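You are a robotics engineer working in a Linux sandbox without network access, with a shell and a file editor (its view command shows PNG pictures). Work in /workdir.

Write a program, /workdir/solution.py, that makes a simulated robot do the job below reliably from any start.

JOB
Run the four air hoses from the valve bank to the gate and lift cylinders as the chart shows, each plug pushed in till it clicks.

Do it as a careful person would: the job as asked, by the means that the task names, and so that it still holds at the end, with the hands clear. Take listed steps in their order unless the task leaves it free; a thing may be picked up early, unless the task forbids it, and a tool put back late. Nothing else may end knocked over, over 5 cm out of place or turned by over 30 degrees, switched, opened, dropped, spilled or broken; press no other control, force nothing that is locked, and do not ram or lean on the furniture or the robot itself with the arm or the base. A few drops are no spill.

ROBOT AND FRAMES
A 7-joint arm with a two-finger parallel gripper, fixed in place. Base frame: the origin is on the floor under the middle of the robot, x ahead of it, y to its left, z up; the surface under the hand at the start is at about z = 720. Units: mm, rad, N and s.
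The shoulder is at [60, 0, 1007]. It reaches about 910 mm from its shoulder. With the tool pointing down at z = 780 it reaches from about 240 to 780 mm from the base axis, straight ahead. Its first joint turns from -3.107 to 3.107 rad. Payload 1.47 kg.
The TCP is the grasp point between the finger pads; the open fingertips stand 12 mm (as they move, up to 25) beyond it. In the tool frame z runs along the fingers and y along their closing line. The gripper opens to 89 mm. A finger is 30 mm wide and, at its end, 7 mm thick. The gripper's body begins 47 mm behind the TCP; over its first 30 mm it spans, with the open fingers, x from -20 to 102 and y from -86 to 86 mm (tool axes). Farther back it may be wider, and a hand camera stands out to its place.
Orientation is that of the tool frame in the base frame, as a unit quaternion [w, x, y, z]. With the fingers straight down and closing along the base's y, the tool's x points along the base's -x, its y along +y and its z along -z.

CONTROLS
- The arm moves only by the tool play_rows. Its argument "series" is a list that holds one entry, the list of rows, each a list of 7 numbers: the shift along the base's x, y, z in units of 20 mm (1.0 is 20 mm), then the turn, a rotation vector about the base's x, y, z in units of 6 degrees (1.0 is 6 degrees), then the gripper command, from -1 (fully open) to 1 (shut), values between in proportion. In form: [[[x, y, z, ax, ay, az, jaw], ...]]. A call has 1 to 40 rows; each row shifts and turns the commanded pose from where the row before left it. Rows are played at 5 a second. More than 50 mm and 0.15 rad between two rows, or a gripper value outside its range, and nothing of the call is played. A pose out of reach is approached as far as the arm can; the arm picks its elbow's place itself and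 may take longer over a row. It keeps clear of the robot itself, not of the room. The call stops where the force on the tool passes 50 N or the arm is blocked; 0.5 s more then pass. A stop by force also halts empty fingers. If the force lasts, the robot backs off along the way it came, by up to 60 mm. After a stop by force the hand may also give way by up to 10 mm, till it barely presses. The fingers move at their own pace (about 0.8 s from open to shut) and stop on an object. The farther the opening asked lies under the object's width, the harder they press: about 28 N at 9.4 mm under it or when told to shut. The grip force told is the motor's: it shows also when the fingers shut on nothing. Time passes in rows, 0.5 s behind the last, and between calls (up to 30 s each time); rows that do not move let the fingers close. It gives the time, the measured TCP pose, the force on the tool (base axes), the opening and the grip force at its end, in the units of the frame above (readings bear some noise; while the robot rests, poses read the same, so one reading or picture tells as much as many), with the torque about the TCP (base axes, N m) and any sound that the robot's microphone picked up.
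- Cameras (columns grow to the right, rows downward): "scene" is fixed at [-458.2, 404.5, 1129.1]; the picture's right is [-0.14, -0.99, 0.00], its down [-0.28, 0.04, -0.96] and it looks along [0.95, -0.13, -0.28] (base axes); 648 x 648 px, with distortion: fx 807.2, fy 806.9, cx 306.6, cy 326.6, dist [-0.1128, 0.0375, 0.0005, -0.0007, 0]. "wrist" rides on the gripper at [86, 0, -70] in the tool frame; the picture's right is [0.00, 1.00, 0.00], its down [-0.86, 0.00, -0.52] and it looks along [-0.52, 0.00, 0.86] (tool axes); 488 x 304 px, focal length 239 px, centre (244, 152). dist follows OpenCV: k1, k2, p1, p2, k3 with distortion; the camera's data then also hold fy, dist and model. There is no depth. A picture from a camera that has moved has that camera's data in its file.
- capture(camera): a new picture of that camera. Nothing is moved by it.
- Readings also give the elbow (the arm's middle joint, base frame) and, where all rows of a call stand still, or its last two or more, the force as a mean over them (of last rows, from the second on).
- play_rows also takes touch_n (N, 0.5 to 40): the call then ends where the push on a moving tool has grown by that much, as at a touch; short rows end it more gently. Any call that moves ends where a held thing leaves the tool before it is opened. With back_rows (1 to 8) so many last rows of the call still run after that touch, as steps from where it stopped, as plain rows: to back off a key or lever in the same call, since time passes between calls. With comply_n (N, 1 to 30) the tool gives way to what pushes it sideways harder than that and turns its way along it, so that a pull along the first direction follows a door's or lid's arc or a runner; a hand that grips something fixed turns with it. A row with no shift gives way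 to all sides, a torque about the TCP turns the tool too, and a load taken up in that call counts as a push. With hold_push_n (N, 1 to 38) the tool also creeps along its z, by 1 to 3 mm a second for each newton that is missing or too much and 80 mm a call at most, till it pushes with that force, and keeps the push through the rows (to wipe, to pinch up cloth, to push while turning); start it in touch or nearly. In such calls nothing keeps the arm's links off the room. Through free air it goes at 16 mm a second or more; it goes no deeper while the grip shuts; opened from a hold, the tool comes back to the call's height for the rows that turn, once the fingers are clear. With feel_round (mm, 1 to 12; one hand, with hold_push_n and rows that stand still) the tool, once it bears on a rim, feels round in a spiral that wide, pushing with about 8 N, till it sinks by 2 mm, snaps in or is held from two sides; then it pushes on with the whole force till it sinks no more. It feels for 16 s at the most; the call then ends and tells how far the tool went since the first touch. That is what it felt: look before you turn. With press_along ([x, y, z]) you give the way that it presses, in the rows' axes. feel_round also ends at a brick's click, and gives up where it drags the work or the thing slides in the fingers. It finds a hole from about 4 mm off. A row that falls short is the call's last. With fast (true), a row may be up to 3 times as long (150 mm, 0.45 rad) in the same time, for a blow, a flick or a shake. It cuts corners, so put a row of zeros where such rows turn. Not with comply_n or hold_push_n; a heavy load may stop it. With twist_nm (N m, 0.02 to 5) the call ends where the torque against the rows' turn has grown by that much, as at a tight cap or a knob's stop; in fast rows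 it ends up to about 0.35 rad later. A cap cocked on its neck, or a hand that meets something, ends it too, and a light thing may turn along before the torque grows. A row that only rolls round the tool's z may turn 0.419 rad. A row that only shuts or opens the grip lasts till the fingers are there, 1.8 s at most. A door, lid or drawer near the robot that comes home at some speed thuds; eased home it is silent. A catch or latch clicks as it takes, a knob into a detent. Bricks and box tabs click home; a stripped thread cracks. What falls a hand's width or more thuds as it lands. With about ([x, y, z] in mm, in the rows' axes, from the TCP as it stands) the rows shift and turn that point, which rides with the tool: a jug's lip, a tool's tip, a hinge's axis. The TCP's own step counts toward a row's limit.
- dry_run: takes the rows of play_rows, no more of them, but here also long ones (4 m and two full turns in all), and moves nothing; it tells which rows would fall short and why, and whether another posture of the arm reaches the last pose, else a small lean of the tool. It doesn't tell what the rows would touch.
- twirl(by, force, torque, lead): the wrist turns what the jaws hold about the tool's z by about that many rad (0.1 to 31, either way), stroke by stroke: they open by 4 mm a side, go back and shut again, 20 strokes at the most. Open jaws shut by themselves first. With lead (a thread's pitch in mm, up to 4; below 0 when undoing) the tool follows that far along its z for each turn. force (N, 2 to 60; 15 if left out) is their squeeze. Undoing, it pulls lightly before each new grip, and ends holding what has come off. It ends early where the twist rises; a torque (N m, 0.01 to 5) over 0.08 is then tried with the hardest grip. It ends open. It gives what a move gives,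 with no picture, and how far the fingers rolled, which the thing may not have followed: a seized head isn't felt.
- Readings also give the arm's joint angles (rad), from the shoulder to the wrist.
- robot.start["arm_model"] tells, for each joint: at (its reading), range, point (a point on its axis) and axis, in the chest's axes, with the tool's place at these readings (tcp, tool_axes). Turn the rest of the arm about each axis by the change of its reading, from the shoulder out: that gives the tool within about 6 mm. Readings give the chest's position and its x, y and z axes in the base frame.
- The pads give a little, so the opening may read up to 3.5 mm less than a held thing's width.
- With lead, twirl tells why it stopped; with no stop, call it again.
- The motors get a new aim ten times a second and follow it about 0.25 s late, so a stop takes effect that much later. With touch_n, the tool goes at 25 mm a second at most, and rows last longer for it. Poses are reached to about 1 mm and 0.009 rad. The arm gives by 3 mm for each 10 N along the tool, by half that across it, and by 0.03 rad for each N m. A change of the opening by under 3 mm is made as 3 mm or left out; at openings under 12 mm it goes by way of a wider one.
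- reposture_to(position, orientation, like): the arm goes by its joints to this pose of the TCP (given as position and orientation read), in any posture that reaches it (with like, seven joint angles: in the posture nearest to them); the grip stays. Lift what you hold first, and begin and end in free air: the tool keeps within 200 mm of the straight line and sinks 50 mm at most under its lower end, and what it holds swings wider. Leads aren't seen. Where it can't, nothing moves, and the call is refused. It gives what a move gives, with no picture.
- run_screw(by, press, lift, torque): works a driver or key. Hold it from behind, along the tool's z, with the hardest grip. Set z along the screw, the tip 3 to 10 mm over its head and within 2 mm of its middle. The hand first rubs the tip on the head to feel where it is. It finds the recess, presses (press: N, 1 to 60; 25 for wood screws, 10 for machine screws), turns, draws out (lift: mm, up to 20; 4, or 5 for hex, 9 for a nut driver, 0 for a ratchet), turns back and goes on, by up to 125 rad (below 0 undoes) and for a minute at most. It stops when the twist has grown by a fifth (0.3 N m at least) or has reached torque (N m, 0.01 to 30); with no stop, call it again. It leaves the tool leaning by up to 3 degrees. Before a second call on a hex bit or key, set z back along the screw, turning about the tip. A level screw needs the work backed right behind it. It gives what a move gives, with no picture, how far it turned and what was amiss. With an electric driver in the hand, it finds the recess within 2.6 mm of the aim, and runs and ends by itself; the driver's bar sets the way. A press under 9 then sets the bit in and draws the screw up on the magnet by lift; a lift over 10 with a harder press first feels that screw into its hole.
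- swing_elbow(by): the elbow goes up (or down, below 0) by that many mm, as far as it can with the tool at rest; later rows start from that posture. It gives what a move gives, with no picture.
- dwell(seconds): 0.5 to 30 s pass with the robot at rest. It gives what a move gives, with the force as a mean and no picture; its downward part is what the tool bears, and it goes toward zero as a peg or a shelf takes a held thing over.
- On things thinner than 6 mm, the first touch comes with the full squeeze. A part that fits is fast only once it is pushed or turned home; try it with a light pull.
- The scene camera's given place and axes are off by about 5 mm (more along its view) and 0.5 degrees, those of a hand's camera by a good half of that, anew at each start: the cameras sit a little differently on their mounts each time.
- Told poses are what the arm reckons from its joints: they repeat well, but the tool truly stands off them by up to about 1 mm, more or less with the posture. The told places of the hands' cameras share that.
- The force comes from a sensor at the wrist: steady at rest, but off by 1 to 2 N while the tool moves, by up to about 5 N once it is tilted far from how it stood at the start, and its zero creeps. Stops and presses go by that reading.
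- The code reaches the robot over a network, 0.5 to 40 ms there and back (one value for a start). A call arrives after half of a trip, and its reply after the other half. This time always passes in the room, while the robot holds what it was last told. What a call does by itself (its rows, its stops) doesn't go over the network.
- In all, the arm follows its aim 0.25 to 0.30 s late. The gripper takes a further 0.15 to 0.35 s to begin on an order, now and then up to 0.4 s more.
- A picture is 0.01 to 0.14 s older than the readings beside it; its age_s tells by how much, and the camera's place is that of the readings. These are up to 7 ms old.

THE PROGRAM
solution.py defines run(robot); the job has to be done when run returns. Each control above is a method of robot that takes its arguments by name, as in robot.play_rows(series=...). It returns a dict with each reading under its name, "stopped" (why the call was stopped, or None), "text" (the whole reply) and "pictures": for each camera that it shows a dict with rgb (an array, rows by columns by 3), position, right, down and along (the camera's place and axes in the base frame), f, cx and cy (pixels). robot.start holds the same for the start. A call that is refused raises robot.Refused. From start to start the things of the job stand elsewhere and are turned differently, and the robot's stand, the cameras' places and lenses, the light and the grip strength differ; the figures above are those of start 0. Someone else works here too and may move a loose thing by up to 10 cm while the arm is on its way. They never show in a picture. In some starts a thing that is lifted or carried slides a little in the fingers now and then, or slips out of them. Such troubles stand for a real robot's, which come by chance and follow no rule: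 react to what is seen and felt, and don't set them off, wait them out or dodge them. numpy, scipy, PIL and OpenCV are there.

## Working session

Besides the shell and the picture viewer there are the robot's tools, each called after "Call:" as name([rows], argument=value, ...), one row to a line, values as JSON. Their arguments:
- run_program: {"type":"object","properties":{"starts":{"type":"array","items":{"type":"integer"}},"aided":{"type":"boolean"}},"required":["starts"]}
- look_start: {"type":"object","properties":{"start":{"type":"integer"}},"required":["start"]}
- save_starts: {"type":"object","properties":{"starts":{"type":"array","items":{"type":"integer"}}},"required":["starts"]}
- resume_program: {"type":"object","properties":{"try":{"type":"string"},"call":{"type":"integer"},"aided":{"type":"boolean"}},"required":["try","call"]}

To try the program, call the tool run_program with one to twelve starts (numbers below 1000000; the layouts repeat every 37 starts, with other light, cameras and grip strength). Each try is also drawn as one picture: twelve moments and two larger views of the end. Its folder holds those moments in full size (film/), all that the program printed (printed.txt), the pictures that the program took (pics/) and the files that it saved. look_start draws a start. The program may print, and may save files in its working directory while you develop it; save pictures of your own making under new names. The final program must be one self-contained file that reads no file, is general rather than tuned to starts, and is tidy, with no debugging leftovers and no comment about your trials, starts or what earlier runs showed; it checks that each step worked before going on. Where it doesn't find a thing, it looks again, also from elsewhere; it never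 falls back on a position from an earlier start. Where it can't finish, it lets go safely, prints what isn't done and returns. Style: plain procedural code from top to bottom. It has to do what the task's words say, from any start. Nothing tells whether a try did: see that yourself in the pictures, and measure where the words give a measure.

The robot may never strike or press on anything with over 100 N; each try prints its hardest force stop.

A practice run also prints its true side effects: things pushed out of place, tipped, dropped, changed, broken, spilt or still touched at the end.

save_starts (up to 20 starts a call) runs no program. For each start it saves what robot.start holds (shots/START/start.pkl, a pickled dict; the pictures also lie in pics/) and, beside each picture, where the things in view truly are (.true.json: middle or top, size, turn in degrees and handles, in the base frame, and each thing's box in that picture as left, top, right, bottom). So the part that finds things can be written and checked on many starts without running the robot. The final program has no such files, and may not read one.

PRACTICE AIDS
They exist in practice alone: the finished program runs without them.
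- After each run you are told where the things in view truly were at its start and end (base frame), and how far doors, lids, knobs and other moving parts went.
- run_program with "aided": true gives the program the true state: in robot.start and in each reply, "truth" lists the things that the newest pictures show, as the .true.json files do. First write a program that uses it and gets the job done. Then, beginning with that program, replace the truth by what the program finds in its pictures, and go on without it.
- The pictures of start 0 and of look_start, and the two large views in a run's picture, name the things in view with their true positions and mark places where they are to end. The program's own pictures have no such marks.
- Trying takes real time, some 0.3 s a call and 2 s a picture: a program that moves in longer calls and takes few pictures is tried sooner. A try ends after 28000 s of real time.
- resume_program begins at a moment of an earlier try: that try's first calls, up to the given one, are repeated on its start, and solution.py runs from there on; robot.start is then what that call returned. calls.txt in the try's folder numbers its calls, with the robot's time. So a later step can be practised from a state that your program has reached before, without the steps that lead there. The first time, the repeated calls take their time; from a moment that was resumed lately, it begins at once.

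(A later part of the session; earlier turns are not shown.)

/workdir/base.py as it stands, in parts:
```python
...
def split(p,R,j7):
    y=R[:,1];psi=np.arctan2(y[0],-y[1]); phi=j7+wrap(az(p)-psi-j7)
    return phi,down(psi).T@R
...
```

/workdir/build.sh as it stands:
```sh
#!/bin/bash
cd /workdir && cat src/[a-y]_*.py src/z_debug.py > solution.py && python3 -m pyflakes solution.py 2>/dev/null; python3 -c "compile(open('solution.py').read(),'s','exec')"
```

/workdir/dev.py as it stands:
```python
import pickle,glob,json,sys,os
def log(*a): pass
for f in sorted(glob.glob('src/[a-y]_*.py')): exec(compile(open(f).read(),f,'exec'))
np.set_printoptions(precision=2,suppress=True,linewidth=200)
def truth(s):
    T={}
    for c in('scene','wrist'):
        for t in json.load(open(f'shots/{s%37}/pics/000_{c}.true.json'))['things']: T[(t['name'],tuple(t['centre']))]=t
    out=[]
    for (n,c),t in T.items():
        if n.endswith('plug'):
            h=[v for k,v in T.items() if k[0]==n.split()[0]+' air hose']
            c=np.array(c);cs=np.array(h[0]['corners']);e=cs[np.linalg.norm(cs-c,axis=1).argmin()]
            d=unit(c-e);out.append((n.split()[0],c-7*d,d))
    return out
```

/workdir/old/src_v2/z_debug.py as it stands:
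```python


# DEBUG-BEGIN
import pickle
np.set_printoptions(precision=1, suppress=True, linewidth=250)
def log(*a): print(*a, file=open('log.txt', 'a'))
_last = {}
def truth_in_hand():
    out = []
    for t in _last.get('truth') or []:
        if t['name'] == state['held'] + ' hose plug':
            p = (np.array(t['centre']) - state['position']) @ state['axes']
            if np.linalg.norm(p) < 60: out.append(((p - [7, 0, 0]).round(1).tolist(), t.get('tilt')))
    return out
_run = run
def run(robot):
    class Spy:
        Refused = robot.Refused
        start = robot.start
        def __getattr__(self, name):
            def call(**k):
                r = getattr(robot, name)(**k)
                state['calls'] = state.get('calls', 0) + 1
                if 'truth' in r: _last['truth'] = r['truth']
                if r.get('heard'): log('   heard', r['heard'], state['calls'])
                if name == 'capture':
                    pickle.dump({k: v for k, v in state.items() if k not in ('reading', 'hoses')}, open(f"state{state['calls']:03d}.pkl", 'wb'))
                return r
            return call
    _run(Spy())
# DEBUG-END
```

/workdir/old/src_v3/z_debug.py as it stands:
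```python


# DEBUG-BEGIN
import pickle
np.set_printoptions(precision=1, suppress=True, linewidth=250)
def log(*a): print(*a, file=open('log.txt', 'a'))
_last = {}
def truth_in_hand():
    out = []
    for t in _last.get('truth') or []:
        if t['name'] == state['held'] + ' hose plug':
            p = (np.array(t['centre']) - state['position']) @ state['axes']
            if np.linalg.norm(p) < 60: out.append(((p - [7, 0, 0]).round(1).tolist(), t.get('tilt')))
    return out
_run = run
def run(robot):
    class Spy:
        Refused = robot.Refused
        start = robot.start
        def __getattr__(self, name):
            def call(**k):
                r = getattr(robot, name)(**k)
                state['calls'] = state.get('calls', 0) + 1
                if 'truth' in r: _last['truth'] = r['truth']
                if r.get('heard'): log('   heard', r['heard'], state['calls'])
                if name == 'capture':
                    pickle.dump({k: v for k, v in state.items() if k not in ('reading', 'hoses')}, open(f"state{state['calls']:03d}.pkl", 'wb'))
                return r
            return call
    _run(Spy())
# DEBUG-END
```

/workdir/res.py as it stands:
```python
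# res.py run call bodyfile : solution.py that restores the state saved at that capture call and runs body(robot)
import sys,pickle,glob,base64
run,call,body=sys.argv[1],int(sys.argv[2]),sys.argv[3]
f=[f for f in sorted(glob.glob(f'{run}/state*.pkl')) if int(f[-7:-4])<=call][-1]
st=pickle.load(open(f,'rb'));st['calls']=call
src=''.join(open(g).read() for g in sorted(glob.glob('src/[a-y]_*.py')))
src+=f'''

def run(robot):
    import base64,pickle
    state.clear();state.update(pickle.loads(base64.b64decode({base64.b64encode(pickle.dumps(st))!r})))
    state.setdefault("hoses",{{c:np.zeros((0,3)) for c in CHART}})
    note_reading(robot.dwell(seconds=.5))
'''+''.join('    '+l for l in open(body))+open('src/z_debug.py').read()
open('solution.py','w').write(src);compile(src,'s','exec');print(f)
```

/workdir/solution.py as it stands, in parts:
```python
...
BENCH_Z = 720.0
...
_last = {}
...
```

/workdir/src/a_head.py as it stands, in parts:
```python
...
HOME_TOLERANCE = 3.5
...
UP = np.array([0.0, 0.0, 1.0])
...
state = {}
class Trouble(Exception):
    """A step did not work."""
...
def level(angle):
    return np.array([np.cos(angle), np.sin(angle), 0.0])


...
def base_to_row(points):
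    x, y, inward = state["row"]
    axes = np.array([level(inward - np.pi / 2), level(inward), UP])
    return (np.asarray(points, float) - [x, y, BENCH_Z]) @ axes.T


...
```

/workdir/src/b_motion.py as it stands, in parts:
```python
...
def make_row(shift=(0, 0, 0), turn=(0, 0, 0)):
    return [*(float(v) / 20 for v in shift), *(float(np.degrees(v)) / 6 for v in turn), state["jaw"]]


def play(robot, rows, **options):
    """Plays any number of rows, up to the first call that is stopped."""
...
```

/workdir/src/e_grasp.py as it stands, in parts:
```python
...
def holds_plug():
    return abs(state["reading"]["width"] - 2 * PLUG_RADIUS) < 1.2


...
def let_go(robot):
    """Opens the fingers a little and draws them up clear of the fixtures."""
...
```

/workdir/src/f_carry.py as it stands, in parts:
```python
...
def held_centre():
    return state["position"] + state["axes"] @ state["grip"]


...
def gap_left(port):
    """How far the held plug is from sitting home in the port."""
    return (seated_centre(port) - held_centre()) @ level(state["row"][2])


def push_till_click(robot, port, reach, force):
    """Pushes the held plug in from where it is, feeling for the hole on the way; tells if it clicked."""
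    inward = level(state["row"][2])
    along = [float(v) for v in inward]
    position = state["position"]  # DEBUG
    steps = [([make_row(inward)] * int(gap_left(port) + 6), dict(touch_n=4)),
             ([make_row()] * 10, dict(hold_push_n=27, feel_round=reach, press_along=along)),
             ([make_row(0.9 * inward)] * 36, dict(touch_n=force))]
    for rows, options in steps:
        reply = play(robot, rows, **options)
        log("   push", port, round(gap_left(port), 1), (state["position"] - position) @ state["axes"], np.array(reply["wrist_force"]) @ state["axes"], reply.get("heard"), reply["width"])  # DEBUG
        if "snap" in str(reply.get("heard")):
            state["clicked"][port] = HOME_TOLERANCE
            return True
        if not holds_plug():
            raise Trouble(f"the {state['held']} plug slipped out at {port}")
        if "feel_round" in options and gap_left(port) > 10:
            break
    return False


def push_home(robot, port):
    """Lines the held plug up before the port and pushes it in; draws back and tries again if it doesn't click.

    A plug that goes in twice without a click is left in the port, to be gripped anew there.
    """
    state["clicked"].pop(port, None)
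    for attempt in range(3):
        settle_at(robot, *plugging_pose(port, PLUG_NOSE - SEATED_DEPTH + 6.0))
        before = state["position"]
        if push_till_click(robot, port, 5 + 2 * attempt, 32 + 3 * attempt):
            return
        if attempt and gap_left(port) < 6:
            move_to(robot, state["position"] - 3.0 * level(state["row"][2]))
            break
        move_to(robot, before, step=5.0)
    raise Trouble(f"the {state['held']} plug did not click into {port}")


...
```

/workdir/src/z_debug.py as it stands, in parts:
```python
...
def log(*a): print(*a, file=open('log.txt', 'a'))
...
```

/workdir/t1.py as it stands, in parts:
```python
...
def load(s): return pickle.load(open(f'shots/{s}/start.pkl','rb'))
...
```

```bash
cd /workdir && for s in 298 301; do echo "#### $s"; grep -h "===\|^grip\|push\|close\|gap valve 1\|TROUBLE" runs/050_start$s/log.txt | grep -A16 -m1 "connect red" | cut -c1-150; done; echo; for d in runs/050_*; do grep -h "push" $d/log.txt | awk '{printf "%s%s:%s%s ", $2,$3,$4, ($0~/snap/?"*\n":"")}' | tr '\n' '|'; echo; done
```

```text
#### 298
=== connect red 598.5 377
close red [-53.2 121.1   8.9] [ 24.2 -17.3] 0.91
grip [ 1.9  0.4 17.8] 15.6 [-0.9, -0.9, 0.6]
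   push valve 1 13.0 [ 6.6 -0.4 -1.5] [-1.7 -0.3 -0.1] None 15.6
   push valve 1 6.6 [13.  -0.1 -5.7] [-2.2 -0.3  0.1] None 15.6
   push valve 1 6.4 [13.3 -0.3 -5.7] [-4.1 -0.4  0.6] None 15.6
   push valve 1 12.0 [ 7.4 -0.  -2.5] [-4.3 -1.  -3.1] None 15.6
   push valve 1 6.0 [13.8 -0.3 -6.1] [-2.7 -0.3  0.6] None 15.6
   push valve 1 5.8 [14.1 -0.5 -6.2] [-4.4 -0.   0.2] None 15.6
TROUBLE the red plug did not click into valve 1 654.7 407 None [-68.3 -22.1  61.8] [ 1.1  0.5 -0.7  2.1  0.3  0.9 -0.5]
   gap valve 1 [-0.7 -7.  -0. ] 0.93
   push valve 1 6.5 [ 0.3  0.  -0. ] [-0.8 -0.4 -0.5] None 15.6
   push valve 1 3.3 [ 5.8 -0.1 -4.3] [-2.5 -0.7  0.3] None 15.6
   push valve 1 -0.8 [10.1 -0.2 -4.1] [-3.9 -0.   0.4] snap 15.6
   gap valve 1 [-0.4 -0.1 -0. ] 0.95
=== connect red 707.1 436
close red [-466.2  -92.1    6.4] [156.6  -5.3] 0.93
#### 301
=== connect red 416.4 263
close red [-50.3 108.6  10. ] [ 19.7 -19. ] 0.89
grip [-1.5  0.  19.9] 16.0 [-0.1, -0.3, -0.5]
   push valve 1 20.0 [-0.   1.1  0. ] [-7.7  1.4 -5.3] None 16.0
   push valve 1 8.1 [11.2 -0.  -6.3] [-1.3  1.   0.6] None 16.0
   push valve 1 8.1 [11.2 -0.  -6.3] [-3.8 -0.4  0. ] None 16.0
   push valve 1 19.7 [-0.2  0.2  0.7] [-1.   0.5  0.8] None 16.0
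   push valve 1 6.1 [12.6 -0.1 -4.5] [-1.   0.9  1.5] None 15.5
   push valve 1 6.0 [12.7 -0.2 -4.5] [-4.1 -0.5 -0.2] None 15.5
TROUBLE the red plug did not click into valve 1 483.9 293 None [-69.8 -17.8  62.8] [ 0.8  0.4 -0.2  2.1  0.   0.9 -0.1]
   gap valve 1 [-1.5 -7.  -0. ] 0.91
   push valve 1 7.4 [ 0.3 -0.   0. ] [-1.   0.9 -0.2] None 16.0
   push valve 1 2.4 [ 6.9 -0.3 -3.9] [-1.7  0.9  1.3] None 16.0
   push valve 1 2.2 [ 7.3 -0.2 -3.8] [-4.4 -0.  -0.1] None 15.5
   push valve 1 10.7 [ 9.3 -0.2  0.9] [-1.6  0.4  0.6] None 15.5
   push valve 1 0.2 [21.   0.1 -3.9] [-1.7  0.5  1.1] snap 15.5
   gap valve 1 [ 0.2  0.3 -0. ] 0.94

liftB:11.6 liftB:-0.7*| valve2:10.6 valve2:-2.4*| liftA:10.7 liftA:-0.6*| valve4:9.5 valve4:-1.7*| valve1:12.5 valve1:7.3 valve1:-1.1*| gateB:10.1 gateB:-1.6*| valve3:11.7 valve3:6.9 valve3:-0.9*| gateA:10.8 gateA:2.8 gateA:-2.1*| 
liftB:11.1 liftB:0.2*| valve2:11.2 valve2:4.5 valve2:-1.4*| liftA:11.0 liftA:0.0*| valve4:11.0 valve4:-0.4*| valve3:14.3 valve3:2.0*| gateA:11.8 gateA:-0.5*| valve1:13.0 valve1:6.6 valve1:6.4 valve1:12.0 valve1:6.0 valve1:5.8 valve1:6.5 valve1:3.3 valve1:-0.8*| gateB:11.1 gateB:-1.6*| 
liftB:8.9 liftB:-2.0*| valve2:9.6 valve2:-2.0*| liftA:11.2 liftA:-1.9*| valve4:11.1 valve4:-1.2*| valve1:20.0 valve1:8.1 valve1:8.1 valve1:19.7 valve1:6.1 valve1:6.0 valve1:7.4 valve1:2.4 valve1:2.2 valve1:10.7 valve1:0.2*| gateB:9.9 gateB:-1.6*| valve3:11.4 valve3:5.9 valve3:-2.1*| gateA:9.3 gateA:-2.0*| 
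liftB:9.3 liftB:-2.5*| valve2:8.6 valve2:-2.0*| liftA:7.9 liftA:-2.8*| valve4:10.3 valve4:-2.1*| valve1:10.0 valve1:-0.9*| gateB:8.6 gateB:-3.3*| valve3:11.0 valve3:5.4 valve3:-2.3*| gateA:7.6 gateA:-3.6*| 
```

```bash
cd /workdir && cat > t28.py <<'EOF'
import glob,re,sys,numpy as np
np.set_printoptions(precision=1,suppress=True,linewidth=200)
A=[]
for d in sorted(g for a in sys.argv[1:] for g in glob.glob(f'runs/{a}_*/log.txt')):
    seq=[];bad=False;pitch=0
    for l in open(d):
        if 'WEAK' in l or 'SLIDE' in l or 'DROP' in l: bad=True
        if l.startswith('==='): bad=False
        if l.startswith('close'): pitch=float(re.findall(r'-?\d+\.?\d*',l)[4])
        if l.strip().startswith('push'):
            v=[float(x) for x in re.findall(r'-?\d+\.?\d*',' '.join(l.split()[3:]))]
            seq.append(v[:4]+['snap' in l])
        elif seq and 'heard snap' not in l:
            if not bad: A.append((pitch,seq))
            seq=[]
first=[(p,s) for p,s in A if s[0][0]>7.6 and len(s)>1]
print(len(first))
ok=np.array([[p,s[0][0],*s[1][:4]] for p,s in first if s[1][4]])
print('snap in feel',len(ok),ok.mean(0),ok.std(0))
no=[(p,s) for p,s in first if not s[1][4]]
for p,s in sorted(no,key=lambda e:e[1][1][3]): print(p,s[0][0],s[1][:4],s[2] if len(s)>2 else '',len(s))
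print(np.histogram(ok[:,5],np.arange(-7,6)))
EOF
python3 t28.py 034 035 036 044 045 046 048 050
```

```text
324
snap in feel 252 [-6.6 11.3 -0.6 20.7  0.1 -1.9] [4.7 1.5 1.2 1.5 0.8 1.3]
-15.9 12.4 [9.1, 11.3, -0.5, -10.5] [9.1, 11.5, -0.0, -12.1, False] 8
-19.0 20.0 [8.1, 11.2, -0.0, -6.3] [8.1, 11.2, -0.0, -6.3, False] 6
13.0 18.0 [18.0, -0.1, 2.2, -6.0] [18.1, -0.1, -0.1, -0.1, False] 6
12.8 18.4 [17.8, 0.6, 2.7, -5.9] [17.8, -0.1, -0.0, 0.0, False] 6
-19.0 12.5 [4.0, 16.9, -1.2, -5.8] [3.0, 18.2, -1.1, -5.6, False] 5
-17.3 13.0 [6.6, 13.0, -0.1, -5.7] [6.4, 13.3, -0.3, -5.7, False] 6
-5.0 11.3 [5.0, 15.7, 0.5, -5.6] [-0.4, 21.7, 0.5, -4.0, True] 3
-5.9 12.0 [5.7, 15.4, 0.7, -5.5] [-0.7, 22.3, 0.5, -4.7, True] 3
-19.5 12.8 [3.7, 19.2, -0.6, -5.5] [3.9, 19.1, -0.4, -5.4, False] 9
-6.3 11.0 [4.0, 17.3, -0.1, -5.4] [-0.5, 22.4, -0.1, -3.9, False] 5
12.2 18.2 [18.2, 0.0, 2.6, -4.8] [18.3, -0.2, -0.1, 0.0, False] 6
-9.4 13.5 [7.1, 15.6, -0.2, -4.7] [1.5, 22.0, -0.3, -3.0, False] 9
-7.0 10.9 [3.0, 18.5, 1.1, -4.7] [-1.0, 22.6, 0.9, -4.9, True] 3
-19.4 11.8 [8.7, 9.3, -0.4, -4.6] [-2.5, 21.3, -0.7, -0.5, True] 3
12.6 18.0 [17.8, 0.3, 0.1, -4.6] [17.9, -0.1, -0.4, -0.7, False] 6
-17.9 12.3 [3.7, 19.3, -0.1, -4.4] [-0.8, 24.1, 0.2, -4.5, True] 3
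-8.4 10.6 [3.3, 15.1, -0.5, -4.2] [-4.5, 23.3, -0.7, -2.4, True] 3
13.2 17.7 [17.5, 0.4, 2.1, -3.9] [17.6, 0.0, 0.0, -0.6, False] 6
-6.0 10.9 [3.0, 18.1, -0.0, -3.7] [-1.8, 23.3, 0.3, -3.9, True] 3
-6.4 11.6 [4.3, 14.6, 0.4, -3.5] [-1.6, 21.1, 0.5, -3.1, True] 3
-6.7 11.8 [5.1, 14.0, 0.1, -3.5] [-1.6, 21.7, -0.0, -2.1, True] 3
-16.6 11.3 [5.2, 15.2, -1.3, -3.4] [1.7, 18.9, -1.1, -3.2, True] 3
-6.8 11.2 [4.5, 16.5, 0.2, -3.3] [-1.4, 22.9, 0.2, -2.3, True] 3
-19.0 12.1 [4.0, 16.9, -1.7, -3.2] [0.4, 20.6, -1.7, -3.2, True] 3
-18.6 12.8 [4.8, 15.7, 0.6, -3.2] [0.7, 19.9, 0.8, -3.6, True] 3
-4.1 11.7 [6.3, 12.6, 1.2, -2.9] [-1.4, 21.1, 1.1, -2.1, True] 3
-8.0 11.2 [4.5, 15.9, 1.1, -2.9] [-1.4, 22.3, 1.2, -1.9, True] 3
-7.6 14.0 [7.7, 10.8, 0.5, -2.8] [-1.2, 20.8, 0.8, -0.0, True] 3
13.4 18.0 [18.0, 0.3, -5.1, -2.7] [17.5, -0.0, 0.0, 0.1, False] 6
-4.9 11.2 [5.5, 12.7, -0.2, -2.6] [-1.7, 20.7, -0.2, -1.5, True] 3
-8.9 11.3 [3.8, 14.6, -0.4, -2.6] [-1.4, 20.4, -0.3, -2.1, True] 3
-7.7 10.7 [5.3, 13.3, -0.2, -2.6] [-2.8, 22.1, 0.1, -1.4, True] 3
-3.9 11.8 [3.8, 17.5, -0.5, -2.6] [-0.8, 22.7, -0.5, -2.8, True] 3
-5.8 12.3 [4.4, 16.9, -0.3, -2.3] [-0.6, 22.5, -0.3, -2.3, True] 3
-5.8 12.5 [6.1, 14.8, -1.6, -2.3] [-1.2, 22.8, -1.5, -1.1, True] 3
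-5.6 11.7 [6.9, 13.0, 1.3, -2.2] [-0.9, 21.5, 1.5, -1.0, True] 3
-6.1 11.0 [5.4, 15.2, -0.7, -2.2] [-2.3, 23.6, -0.5, -1.4, True] 3
-4.0 13.2 [5.4, 15.3, 0.3, -2.1] [0.5, 20.8, 0.8, -2.2, True] 3
-5.8 12.5 [7.3, 13.5, 0.0, -2.1] [-1.1, 22.7, 0.2, -0.6, True] 3
-5.5 10.7 [3.1, 17.3, -0.7, -2.0] [-2.7, 23.6, -0.6, -1.6, True] 3
-7.0 12.4 [4.2, 16.8, -0.6, -2.0] [-1.0, 22.6, -0.7, -2.1, True] 3
-5.9 11.7 [6.4, 13.5, -0.5, -2.0] [-1.6, 22.3, -0.4, -0.4, True] 3
-8.1 11.4 [5.9, 14.3, -0.6, -2.0] [-2.1, 23.0, -0.3, -0.9, True] 3
-5.9 11.9 [6.2, 12.1, -1.1, -1.9] [-1.4, 20.3, -1.0, -0.2, True] 3
-7.9 14.0 [6.3, 14.3, -0.1, -1.9] [1.1, 19.7, 0.2, -1.7, True] 3
-6.4 11.1 [5.8, 12.7, 0.0, -1.7] [-2.3, 21.4, 0.4, 0.2, True] 3
-4.1 11.8 [5.7, 12.4, 0.3, -1.7] [4.2, 14.5, 0.7, -0.5, False] 9
-6.6 11.9 [3.8, 14.2, -0.3, -1.7] [-0.9, 19.6, -0.1, -1.8, True] 3
-6.1 11.9 [6.0, 11.5, 0.4, -1.7] [-1.5, 19.7, 0.2, -0.6, True] 3
-5.5 10.9 [5.2, 13.1, 0.7, -1.7] [-2.0, 21.0, 1.0, -0.7, True] 3
-6.7 11.4 [3.6, 16.2, -0.9, -1.7] [-1.8, 22.2, -1.3, -1.5, True] 3
-10.6 11.2 [5.9, 15.7, -1.0, -1.7] [-2.1, 24.3, -0.9, 0.3, True] 3
-9.1 10.0 [2.9, 14.7, 0.4, -1.5] [-1.7, 19.9, -0.0, -1.0, True] 3
-6.7 11.7 [5.8, 12.6, 0.7, -1.5] [-1.3, 20.2, 0.7, -0.6, True] 3
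-5.6 12.6 [5.6, 15.0, 0.4, -1.4] [-0.8, 22.0, 0.3, -0.4, True] 3
-5.7 11.0 [3.8, 14.4, -0.0, -1.3] [-1.7, 20.5, -0.1, -1.0, True] 3
-5.1 10.8 [3.7, 15.3, -0.5, -1.3] [-1.6, 21.4, -0.5, -0.7, True] 3
-23.9 12.0 [4.9, 16.2, 0.2, -1.1] [-0.7, 22.4, 0.2, -0.8, True] 3
-6.1 10.8 [2.8, 17.9, 0.5, -1.1] [-2.1, 23.3, 0.5, -0.7, True] 3
-7.6 12.8 [6.2, 14.3, -0.3, -1.0] [-0.2, 21.2, -0.2, 0.2, True] 3
-5.7 10.7 [4.2, 14.1, -0.2, -0.8] [-1.0, 19.8, -0.3, -0.4, True] 3
-13.2 13.1 [5.0, 14.2, 0.3, -0.6] [0.2, 19.7, 0.5, -0.8, True] 3
-4.4 12.5 [6.4, 14.6, -1.0, 0.4] [5.4, 16.1, -0.8, 0.6, False] 5
-7.8 12.1 [3.9, 16.7, -0.5, 0.9] [-4.6, 26.0, -0.4, 3.2, True] 3
4.2 16.6 [9.7, 10.5, 1.1, 1.6] [8.8, 11.6, 1.0, 1.7, False] 8
-17.9 16.3 [7.9, 9.6, 0.8, 2.0] [7.1, 10.5, 0.5, 1.5, False] 5
-19.1 18.3 [9.4, 11.6, -0.7, 2.5] [9.3, 11.7, -0.6, 2.6, False] 7
-17.2 13.5 [6.4, 12.9, -0.4, 3.9] [5.6, 14.4, -0.1, 3.7, False] 5
-17.2 16.4 [9.5, 10.0, 1.6, 4.8] [9.3, 10.4, 1.5, 4.6, False] 9
-4.6 12.2 [6.1, 8.8, 2.3, 5.1] [5.7, 9.3, 2.2, 5.3, False] 6
-2.5 12.9 [6.8, 7.9, 0.9, 6.3] [6.1, 8.8, 1.0, 6.7, False] 5
10.4 18.0 [14.1, 5.4, 0.2, 9.2] [17.6, -0.3, -0.1, 0.8, False] 6
(array([  1,   2,   4,  22,  76, 110,  28,   2,   3,   0,   1,   2]), array([-7, -6, -5, -4, -3, -2, -1,  0,  1,  2,  3,  4,  5]))
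```

```bash
cd /workdir && python3 - <<'EOF'
p='src/f_carry.py';s=open(p).read()
a=s.index('def push_till_click');b=s.index('def push_home')
new='''def clicks(robot, port, rows, **options):
    """Plays one stage of a push; tells if the plug clicked."""
    reply = play(robot, rows, **options)
    log("   push", port, round(gap_left(port), 1), (state["position"] - state["from"]) @ state["axes"], np.array(reply["wrist_force"]) @ state["axes"], reply.get("heard"), reply["width"])  # DEBUG
    if "snap" in str(reply.get("heard")):
        state["clicked"][port] = HOME_TOLERANCE
        return True
    if not holds_plug():
        raise Trouble(f"the {state['held']} plug slipped out at {port}")
    return False


def push_till_click(robot, port, reach, force):
    """Takes the held plug to a touch, feels for the hole, then levels the plug and pushes; tells if it clicked."""
    inward = level(state["row"][2])
    level_height = state["position"][2] + 2.0
    state["from"] = state["position"]  # DEBUG
    if clicks(robot, port, [make_row(inward)] * int(gap_left(port) + 6), touch_n=4):
        return True
    if clicks(robot, port, [make_row()] * 10, hold_push_n=27, feel_round=reach, press_along=inward.tolist()):
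        return True
    levelling = [make_row((level_height - state["position"][2]) / 4 * UP)] * 4
    return gap_left(port) < 10 and clicks(robot, port, levelling + [make_row(0.9 * inward)] * 36, touch_n=force)


'''
s=s[:a]+new+s[b:]
s=s.replace('if attempt and gap_left(port) < 6:','if attempt and gap_left(port) < 8:')
open(p,'w').write(s)
EOF
sed -n 385,408p runs/050_start298/calls.txt | tr '\n' ';'; echo; sed -n 271,294p runs/050_start301/calls.txt | tr '\n' ';'; ls runs/050_start298/state3[89]* runs/050_start301/state2[78]*
```

```text
385 610.1 s play_rows;386 610.1 s capture;387 613.6 s play_rows;388 615.4 s play_rows;389 617.1 s play_rows;390 625.7 s play_rows;391 626.9 s play_rows;392 627.9 s play_rows;393 628.6 s play_rows;394 629.4 s play_rows;395 630.2 s play_rows;396 632.5 s play_rows;397 635.5 s play_rows;398 639.8 s play_rows;399 641.0 s play_rows;400 641.7 s play_rows;401 642.5 s play_rows;402 643.3 s play_rows;403 644.0 s play_rows;404 646.7 s play_rows;405 649.7 s play_rows;406 653.9 s play_rows;407 654.7 s play_rows;408 656.7 s play_rows;
271 430.2 s play_rows;272 430.2 s capture;273 433.9 s play_rows;274 435.9 s play_rows;275 437.6 s play_rows;276 446.4 s play_rows;277 447.6 s play_rows;278 448.7 s play_rows;279 449.5 s play_rows;280 450.3 s play_rows;281 451.1 s play_rows;282 452.0 s play_rows;283 460.7 s play_rows;284 464.5 s play_rows;285 465.6 s play_rows;286 466.4 s play_rows;287 467.2 s play_rows;288 468.0 s play_rows;289 468.7 s play_rows;290 469.9 s play_rows;291 479.1 s play_rows;292 483.1 s play_rows;293 483.9 s play_rows;294 486.3 s play_rows;runs/050_start298/state381.pkl
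runs/050_start298/state386.pkl
runs/050_start301/state272.pkl
```

```bash
cd /workdir && cat > b4.txt <<'EOF'
state.update(held='red',jaw=1.0,grip=np.array([1.9,0,17.8]));state['from']=state['position'];inward=level(state['row'][2])
r=clicks(robot,'valve 1',[make_row(-3.7/4*UP)]*4+[make_row(0.9*inward)]*36,touch_n=32)
print(r,gap_left('valve 1'),(state['position']-state['from'])@state['axes']);let_go(robot)
EOF
python3 res.py runs/050_start298 397 b4.txt
```

```text
runs/050_start298/state386.pkl
```

Call:
resume_program(try="050_start298", call=397)

```text
start 298: the program ran to its end; ended at 647 s after 6 calls; force stops 0; side effects: none; picture: runs/051_start298/film.png
truly, at the start (base frame, mm): red air hose middle [634.0, 260.0, 724.0]; red hose plug middle [445.0, 435.0, 728.0], turned 62.0 degrees; red hose plug middle [819.0, 83.0, 728.0], turned 93.0 degrees; blue air hose middle [388.0, 192.0, 724.0]; blue hose plug middle [197.0, 365.0, 728.0], turned 70.0 degrees; blue hose plug middle [579.0, 18.0, 728.0], turned -144.0 degrees; yellow air hose middle [610.0, 360.0, 725.0]; yellow hose plug middle [440.0, 542.0, 728.0], turned -120.0 degrees; yellow hose plug middle [691.0, 125.0, 728.0], turned -9.0 degrees; green air hose middle [509.0, 38.0, 724.0]; green hose plug middle [327.0, 221.0, 728.0], turned 141.0 degrees; green hose plug middle [690.0, -145.0, 728.0], turned -157.0 degrees
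truly, at the end (base frame, mm): red air hose middle [262.0, 258.0, 733.0]; red hose plug middle [463.0, 221.0, 761.0], turned 136.0 degrees; blue air hose middle [529.0, 4.0, 743.0]; blue hose plug middle [499.0, 192.0, 762.0], turned -43.0 degrees; blue hose plug middle [720.0, -29.0, 762.0], turned -56.0 degrees; yellow air hose middle [341.0, 195.0, 740.0]; yellow hose plug middle [532.0, 160.0, 762.0], turned 134.0 degrees; green air hose middle [510.0, -4.0, 739.0]; green hose plug middle [564.0, 127.0, 762.0], turned -49.0 degrees; green hose plug middle [657.0, 34.0, 762.0], turned -50.0 degrees; hose chart middle [775.0, 405.0, 853.0], turned -48.0 degrees
False 4.166416584399752 [2.6 0.1 1. ]
```

```bash
cd /workdir && cat > b4.txt <<'EOF'
state.update(held='red',jaw=1.0,grip=np.array([-1.5,0,19.9]));state['from']=state['position'];inward=level(state['row'][2])
r=clicks(robot,'valve 1',[make_row(-4.3/4*UP)]*4+[make_row(0.9*inward)]*36,touch_n=32)
print(r,gap_left('valve 1'),(state['position']-state['from'])@state['axes']);let_go(robot)
EOF
python3 res.py runs/050_start301 283 b4.txt
```

```text
runs/050_start301/state272.pkl
```

Call:
resume_program(try="050_start301", call=283)

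```text
start 301: the program ran to its end; ended at 472 s after 6 calls; force stops 0; side effects: none; picture: runs/052_start301/film.png
truly, at the start (base frame, mm): red air hose middle [480.0, 369.0, 724.0]; red hose plug middle [295.0, 548.0, 728.0], turned -171.0 degrees; red hose plug middle [665.0, 190.0, 728.0], turned -159.0 degrees; blue air hose middle [288.0, 199.0, 724.0]; blue hose plug middle [106.0, 382.0, 728.0], turned 72.0 degrees; blue hose plug middle [471.0, 17.0, 728.0], turned -146.0 degrees; yellow air hose middle [580.0, 385.0, 724.0]; yellow hose plug middle [381.0, 549.0, 728.0], turned -147.0 degrees; yellow hose plug middle [779.0, 220.0, 728.0], turned 158.0 degrees; green air hose middle [521.0, 70.0, 724.0]; green hose plug middle [342.0, 256.0, 728.0], turned 138.0 degrees; green hose plug middle [700.0, -116.0, 728.0], turned -156.0 degrees
truly, at the end (base frame, mm): red air hose middle [231.0, 292.0, 724.0]; red hose plug middle [96.0, 499.0, 728.0], turned 20.0 degrees; red hose plug middle [437.0, 146.0, 728.0], turned -177.0 degrees; blue air hose middle [494.0, 41.0, 739.0]; blue hose plug middle [464.0, 227.0, 762.0], turned -45.0 degrees; blue hose plug middle [685.0, 6.0, 762.0], turned -57.0 degrees; yellow air hose middle [580.0, 385.0, 724.0]; yellow hose plug middle [381.0, 549.0, 728.0], turned -147.0 degrees; yellow hose plug middle [779.0, 220.0, 728.0], turned 158.0 degrees; green air hose middle [487.0, 18.0, 744.0]; green hose plug middle [529.0, 162.0, 762.0], turned 135.0 degrees; green hose plug middle [622.0, 70.0, 762.0], turned -29.0 degrees; hose chart middle [719.0, 508.0, 853.0], turned -43.0 degrees
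False 8.36615018455192 [ 0.  -0.   0.1]
```

```bash
cd /workdir && cat > b4.txt <<'EOF'
state.update(held='red',jaw=1.0,grip=np.array([1.9,0,17.8]));state['from']=state['position'];inward=level(state['row'][2])
def show(tag):
    r=robot.capture(camera='wrist')
    for t in r.get('truth') or []:
        if t['name']=='red hose plug' and np.linalg.norm(t['centre']-state['position'])<60:
            print(tag,t,'in tool',(t['centre']-state['position'])@state['axes'],'row',base_to_row(t['centre']),'lean',np.degrees(np.arcsin(state['axes'][2,0])).round(1),'tool',base_to_row(state['position']))
print(base_to_row(state['ports']['valve 1']))
show('start')
for rows,o in (([make_row(inward)]*26,dict(touch_n=4)),([make_row()]*10,dict(hold_push_n=27,feel_round=5,press_along=inward.tolist())),([make_row(0.9*inward)]*36,dict(touch_n=32))):
    r=play(robot,rows,**o);print(r['text'][:700]);show('x')
    if 'snap' in str(r.get('heard')): break
let_go(robot)
EOF
python3 res.py runs/050_start298 395 b4.txt
```

```text
runs/050_start298/state386.pkl
```

Call:
resume_program(try="050_start298", call=395, aided=true)

```text
start 298: the program ran to its end; ended at 647 s after 12 calls; force stops 0; side effects: none; picture: runs/053_start298/film.png
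truly, at the start (base frame, mm): red air hose middle [634.0, 260.0, 724.0]; red hose plug middle [445.0, 435.0, 728.0], turned 62.0 degrees; red hose plug middle [819.0, 83.0, 728.0], turned 93.0 degrees; blue air hose middle [388.0, 192.0, 724.0]; blue hose plug middle [197.0, 365.0, 728.0], turned 70.0 degrees; blue hose plug middle [579.0, 18.0, 728.0], turned -144.0 degrees; yellow air hose middle [610.0, 360.0, 725.0]; yellow hose plug middle [440.0, 542.0, 728.0], turned -120.0 degrees; yellow hose plug middle [691.0, 125.0, 728.0], turned -9.0 degrees; green air hose middle [509.0, 38.0, 724.0]; green hose plug middle [327.0, 221.0, 728.0], turned 141.0 degrees; green hose plug middle [690.0, -145.0, 728.0], turned -157.0 degrees
truly, at the end (base frame, mm): red air hose middle [260.0, 258.0, 733.0]; red hose plug middle [461.0, 221.0, 761.0], turned 135.0 degrees; blue air hose middle [529.0, 4.0, 743.0]; blue hose plug middle [499.0, 192.0, 762.0], turned -43.0 degrees; blue hose plug middle [720.0, -29.0, 762.0], turned -56.0 degrees; yellow air hose middle [341.0, 195.0, 740.0]; yellow hose plug middle [532.0, 160.0, 762.0], turned 134.0 degrees; green air hose middle [510.0, -4.0, 739.0]; green hose plug middle [564.0, 127.0, 762.0], turned -49.0 degrees; green hose plug middle [657.0, 34.0, 762.0], turned -50.0 degrees; hose chart middle [775.0, 405.0, 853.0], turned -48.0 degrees
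 [-68.8 -36.   59.9]
time: 633.7
position: [453.7, 212.1, 780.5]
orientation: [0.034, 0.919, 0.382, -0.09]
wrist_force: [-1.4, -1.1, 0.7]
moment: [0.14, -0.19, 0.0]
width: 15.6
grip_force: 28.1
joint angles: [1.196, 0.459, -0.707, 2.135, 0.323, 0.869, -0.51]
elbow: [151.9, 141.1, 1252.1]
joints allow a turn about the tool's z of: [4.014, -2.793]
chest position: [0.1, -0.2, 1007.0]
chest axes: [[1.0, 0.0, 0.0], [0.0, 1.0, 0.0], [0.0, 0.0, 1.0]]
stopped in row 10: the force on the tool changed by as much as was asked; the commanded pose now lies on the row's line, as far along as the tool got
x {'name': 'red hose plug', 'centre': [458.0, 216.0, 762.0], 'size': [16.0, 16.0, 50.0], 'yaw': 124.0, 'tilt': 84, 'foot_top_z': [749.0, 775.0]} in tool [ 9.2  0.4 17. ] row [-68.4 -23.6  42. ] lean -11.0 tool [-68.6 -29.4  60.5]
time: 637.4
position: [459.3, 216.9, 782.6]
orientation: [0.04, 0.916, 0.38, -0.12]
wrist_force: [-1.8, -0.8, -0.4]
mean force: [-9.36, -7.48, 3.9]
moment: [0.13, -0.24, 0.02]
width: 15.6
grip_force: 28.1
joint angles: [1.157, 0.511, -0.682, 2.039, 0.316, 0.974, -0.499]
elbow: [162.1, 150.1, 1243.0]
joints allow a turn about the tool's z of: [4.014, -2.793]
the tool went since the first touch: [5.3, 4.7, 2.3]
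chest position: [0.1, -0.2, 1007.0]
chest axes: [[1.0, 0.0001, 0.0], [-0.0001, 1.0, 0.0], [0.0, 0.0, 1.0]]
stopped in row 10: it sank and bears again, or is held from two sides; the commanded pose is now the measured one
x {'name': 'red hose plug', 'centre': [462.0, 220.0, 764.0], 'size': [16.0, 16.0, 50.0], 'yaw': 121.0, 'tilt': 83, 'foot_top_z': [751.0, 778.0]} in tool [ 8.6  0.  17. ] row [-68.4 -17.9  44. ] lean -14.5 tool [-68.1 -22.   62.6]
time: 641.0
position: [459.4, 217.1, 782.3]
orientation: [0.043, 0.917, 0.378, -0.12]
wrist_force: [-2.3, -1.2, 0.0]
moment: [0.14, -0.2, 0.01]
width: 15.6
grip_force: 27.5
joint angles: [1.157, 0.511, -0.679, 2.037, 0.309, 0.974, -0.489]
elbow: [162.1, 150.8, 1241.9]
joints allow a turn about the tool's z of: [4.014, -2.793]
chest position: [0.1, -0.2, 1007.0]
chest axes: [[1.0, 0.0, 0.0], [0.0, 1.0, 0.0], [0.0, 0.0, 1.0]]
stopped in row 16: the force on the tool changed by as much as was asked; the commanded pose now lies on the row's line, as far along as the tool got
x {'name': 'red hose plug', 'centre': [462.0, 220.0, 764.0], 'size': [16.0, 16.0, 50.0], 'yaw': 123.0, 'tilt': 84, 'foot_top_z': [751.0, 777.0]} in tool [ 8.4 -0.  16.7] row [-68.4 -17.9  44. ] lean -14.6 tool [-68.2 -21.8  62.3]
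```

```bash
cd /workdir && cat >> t28.py <<'EOF'
for lo,hi in ((-30,-13),(-13,-9),(-9,4),(4,30)):
    S=[s for p,s in first if lo<=p<hi]
    print(lo,hi,len(S),'feel',sum(s[1][4] for s in S),'push',sum((not s[1][4]) and len(s)==3 and s[2][4] for s in S),'rise',np.mean([s[1][3] for s in S]).round(1))
P=[]
for d in sorted(g for a in sys.argv[1:] for g in glob.glob(f'runs/{a}_*/log.txt')):
    for l in open(d):
        if l.startswith('close'): v=[float(x) for x in re.findall(r'-?\d+\.?\d*',l)];P.append((v[2],v[4]))
P=np.array(P);import cv2
im=np.full((700,700,3),255,'u1')
f=lambda z,p:(int(z*30),int(250-p*14))
for z in range(0,24,2): cv2.line(im,f(z,20),f(z,-32),(220,220,220));cv2.putText(im,str(z),f(z,16),0,.4,(0,0,0))
for p in range(-30,20,5): cv2.line(im,f(0,p),f(24,p),(220,220,220));cv2.putText(im,str(p),f(0,p),0,.4,(0,0,0))
for z,p in P: cv2.circle(im,f(z,p),2,(200,0,0),-1)
for p in np.arange(0,-30,-.2): cv2.circle(im,f(max(8*np.cos(np.radians(p))+18*np.sin(np.radians(-p)),4+32*np.sin(np.radians(-p))),p),1,(0,0,255),-1)
cv2.imwrite('v/a.png',im)
EOF
python3 t28.py 034 035 036 044 045 046 048 050 | tail -4; grep -h -A8 '"name": "[a-z]* hose plug"' shots/*/pics/000_scene.true.json | grep -o '"tilt": [0-9]*' | sort | uniq -c; python3 -c "
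import json,glob,collections
print(collections.Counter((t.get('tilt'),t['centre'][2]) for f in glob.glob('shots/*/pics/000_scene.true.json') for t in json.load(open(f))['things'] if t['name'].endswith('plug')))"
```

```text
-30 -13 49 feel 33 push 7 rise -1.3
-13 -9 7 feel 4 push 2 rise -2.4
-9 4 260 feel 215 push 40 rise -2.1
4 30 8 feel 0 push 0 rise -2.1
      8 "tilt": 0
      1 "tilt": 45
      1 "tilt": 85
      5 "tilt": 86
      3 "tilt": 87
      1 "tilt": 88
    270 "tilt": 90
      1 "tilt": 91
      1 "tilt": 92
      2 "tilt": 93
      3 "tilt": 94
      1 "tilt": 95
Counter({(90, 728.0): 270, (86, 729.0): 5, (94, 729.0): 3, (87, 728.0): 2, (93, 729.0): 2, (91, 735.0): 1, (92, 728.0): 1, (85, 729.0): 1, (95, 729.0): 1, (88, 728.0): 1, (45, 739.0): 1, (87, 729.0): 1})
```

View /workdir/v/a.png

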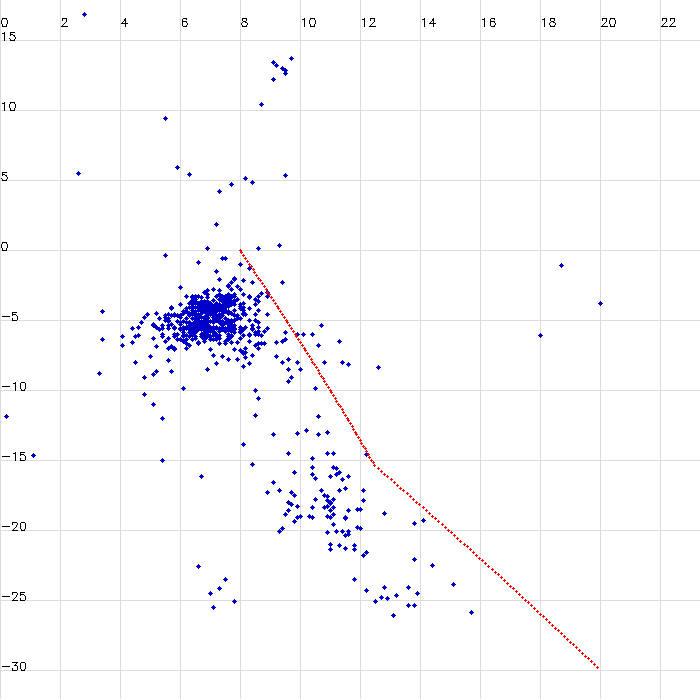

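```bash
cd /workdir && cat t24.py | head -50; cat lib0.py | head -30; ls runs/050_start298/pics | head -30 | tr '\n' ' '; ls runs/050_start298/*.pkl | head -14 | xargs -n1 basename | tr '\n' ' '
```

```text
exec(open('dev.py').read())
from lib0 import loadpic
import pickle,re,multiprocessing as mp
def job(a):
    run,fs,sts,i=a;st=pickle.load(open(f'{run}/state{sts[i+2]:03d}.pkl','rb'));state.clear();state.update(st)
    cams=[remounted(loadpic(f),state['mount']) for f in fs[i:i+3]];p=state['misses'][-1]
    near=[o for o in plugs_in_picture(cams[1],p['colour']) if np.linalg.norm(o['centre']-p['centre'])<45]
    if not near: return
    p=min(near,key=lambda o:np.linalg.norm(o['centre']-p['centre']))
    q=fit_plug(cams[:2],highest_match(cams[:2],p),[8,8,8,.3,.2])
    r=fit_plug(cams,q,[8,8,8,.3,.2]);n=fit_plug(cams[2:],r,[4,4,1e-3,.15,1e-5])
    f=dict(r,centre=np.array([*r['centre'][:2],728]),axis=level(heading(r['axis'])));f=fit_plug(cams[2:],f,[4,4,1e-3,.15,1e-5])
    P=lambda x:np.degrees(np.arcsin(x['axis'][2]))
    return run[5:],sts[i+2],p['colour'],[q['centre'][2]-720,P(q),r['centre'][2]-720,P(r),r['match'],(n['centre']-q['centre'])@q['axis'],(f['centre']-q['centre'])@q['axis']]
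J=[]
for run in sorted(glob.glob('runs/028_*')+glob.glob('runs/034_*')+glob.glob('runs/045_*')):
    fs=sorted(glob.glob(f'{run}/pics/*_wrist.png'),key=lambda f:int(os.path.basename(f).split('_')[0]))[1:]
    sts=sorted(int(os.path.basename(f)[5:-4]) for f in glob.glob(f'{run}/state*.pkl'))
    S=[pickle.load(open(f'{run}/state{s:03d}.pkl','rb')) for s in sts]
    for i in range(len(sts)-2):
        if S[i+2]['jaw']>0 and S[i+2].get('misses') and S[i+2]['position'][2]<830: J.append((run,fs,sts,i))
with mp.Pool(os.cpu_count()) as P: R=[r for r in P.map(job,J) if r]
pickle.dump(R,open('v/t24.pkl','wb'))
A=np.array([r[3] for r in R]);print(len(R))
im=np.full((500,1500,3),255,'u1')
def pl(k,x,y,c): cv2.circle(im,(int(250+500*k+x*9),int(480-y)),2,c,-1)
for k in(0,1):
    for p in np.arange(-25,25,.5): pl(k,p,(8*np.cos(np.radians(p))+np.sin(np.radians(abs(p)))*(10 if p>0 else 18)-5)*40,(200,200,200))
    for a in A: pl(k,a[1+2*k],(a[2*k]-5)*40,(0,0,200))
for p in np.arange(-25,25,.5): pl(2,p,240,(200,200,200))
for a in A: pl(2,a[3],240+40*a[5],(200,0,0));pl(2,a[3],240+40*a[6],(0,160,0))
cv2.imwrite('v/a.png',im)
import numpy as np, cv2, pickle
from scipy.spatial.transform import Rotation as Rot
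np.set_printoptions(precision=2,suppress=True,linewidth=200)
def rays(cam,uv):
    uv=np.asarray(uv,float).reshape(-1,2)
    if 'dist' in cam:
        K=np.array([[cam['f'],0,cam['cx']],[0,cam['fy'],cam['cy']],[0,0,1]])
        n=cv2.undistortPoints(uv[:,None],K,np.array(cam['dist']))[:,0]
    else: n=(uv-[cam['cx'],cam['cy']])/cam['f']
    d=n[:,:1]*cam['right']+n[:,1:]*cam['down']+cam['along']
    return d/np.linalg.norm(d,axis=1)[:,None]
def tri(obs):
    A=np.zeros((3,3));b=np.zeros(3)
    for cam,uv in obs:
        d=rays(cam,uv)[0];M=np.eye(3)-np.outer(d,d);A+=M;b+=M@cam['position']
    return np.linalg.solve(A,b)
def dots(rgb):
    h=cv2.cvtColor(rgb,cv2.COLOR_RGB2HSV)
    m=((h[...,0]>4)&(h[...,0]<17)&(h[...,1]>120)&(h[...,2]>70)).astype(np.uint8)
    n,l,st,c=cv2.connectedComponentsWithStats(m)
    return [(c[i],st[i,4]) for i in range(1,n)]
import json
def loadpic(f):
    c=json.load(open(f[:-4]+'.json'));c={k:(np.array(v) if isinstance(v,list) else v) for k,v in c.items()}
    c['rgb']=cv2.imread(f)[:,:,::-1].copy();return c
def proj(cam,P):
    d=np.asarray(P,float)-cam['position']
    x=d@cam['right'];y=d@cam['down'];z=d@cam['along'];x=x/z;y=y/z
    if 'dist' in cam:
        k1,k2,p1,p2,k3=cam['dist'];r=x*x+y*y;g=1+k1*r+k2*r*r+k3*r**3
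000_scene.json 000_scene.png 000_wrist.json 000_wrist.png 003_wrist.json 003_wrist.png 005_wrist.json 005_wrist.png 008_wrist.json 008_wrist.png 010_wrist.json 010_wrist.png 013_wrist.json 013_wrist.png 017_wrist.json 017_wrist.png 020_wrist.json 020_wrist.png 022_wrist.json 022_wrist.png 024_wrist.json 024_wrist.png 029_wrist.json 029_wrist.png 031_wrist.json 031_wrist.png 037_wrist.json 037_wrist.png 058_wrist.json 058_wrist.png state002.pkl state004.pkl state006.pkl state008.pkl state010.pkl state013.pkl state015.pkl state017.pkl state019.pkl state023.pkl state025.pkl state030.pkl state046.pkl state048.pkl 
```

```bash
cd /workdir && sed -i "s#glob.glob('runs/028_\*')+glob.glob('runs/034_\*')+glob.glob('runs/045_\*')#glob.glob('runs/048_*')+glob.glob('runs/050_*')+glob.glob('runs/046_*')#" t24.py && OMP_NUM_THREADS=1 python3 t24.py && python3 - <<'EOF'
import pickle,numpy as np
np.set_printoptions(precision=1,suppress=True)
R=pickle.load(open('v/t24.pkl','rb'));A=np.array([r[3] for r in R])
for name,m in (('flat',(A[:,1]>-9)&(A[:,1]<0)&(A[:,0]<8.6)),('tilted',A[:,1]<-13)):
    print(name,m.sum(),np.median(A[m,:4],0),A[m,:4].std(0))
for c in ('red','blue','yellow','green'):
    m=(A[:,1]>-9)&(A[:,1]<0)&(A[:,0]<8.6)&np.array([r[2]==c for r in R]);print(c,m.sum(),np.median(A[m,:4],0),A[m,:4].std(0))
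EOF
```

```text
371
flat 284 [ 6.9 -5.2  7.  -3.2] [1.  1.2 0.7 1.6]
tilted 59 [ 11.1 -18.5  11.3 -14.4] [1.8 3.  1.4 5.6]
red 59 [ 6.7 -5.1  6.9 -3.1] [0.8 0.9 0.6 1.1]
blue 65 [ 7.2 -4.7  7.2 -3.7] [0.9 1.3 0.6 1.4]
yellow 67 [ 6.8 -6.1  6.9 -3.5] [1.3 0.8 0.8 1.9]
green 93 [ 6.8 -5.   6.9 -2.6] [0.9 1.2 0.6 1.4]
```

View /workdir/v/a.png

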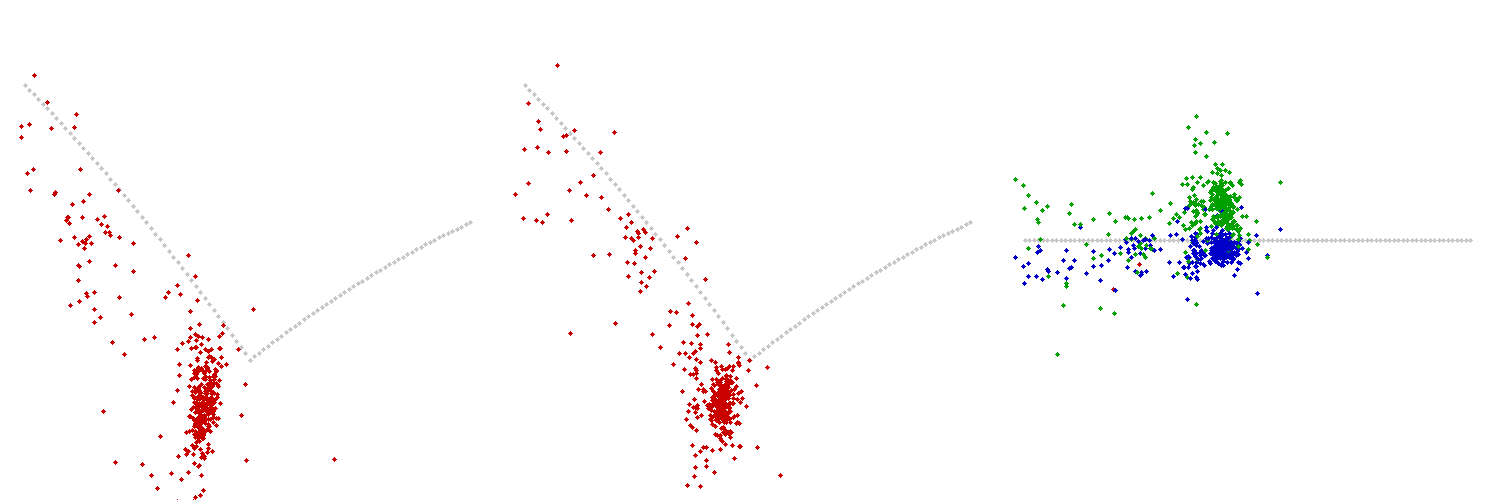

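```bash
cd /workdir && python3 - <<'EOF'
p='src/f_carry.py';s=open(p).read()
a=s.index('def clicks');b=s.index('def push_home')
o=open('old/src_before_047/f_carry.py').read()
s=s[:a]+o[o.index('def push_till_click'):o.index('def push_home')]+s[b:]
open(p,'w').write(s)
EOF
./build.sh && cat >> solution.py <<'EOF'

def true_plug(colour, near):
    T = [t for t in _last.get('truth') or [] if t['name'] == colour + ' hose plug' and np.linalg.norm(t['centre'] - near) < 30]
    return (T[0]['centre'][2] - BENCH_Z, T[0]['tilt'], T[0].get('foot_top_z')) if T else None
_fit = fit_plug
def fit_plug(cameras, plug, freedom):
    r = _fit(cameras, plug, freedom)
    if len(cameras) == 3:
        P = lambda x: (round(x['centre'][2] - BENCH_Z, 1), np.degrees(np.arcsin(x['axis'][2])).round(1))
        log('CAL', plug['colour'], *P(plug), *P(r), true_plug(plug['colour'], r['centre']))
    return r
_ptc = push_till_click
def push_till_click(robot, port, reach, force):
    robot.capture(camera='wrist')
    log('HAND', port, np.degrees(state['grip pitch']).round(1), true_plug(state['held'], held_centre()))
    return _ptc(robot, port, reach, force)
EOF
```

```text
(no output)
```

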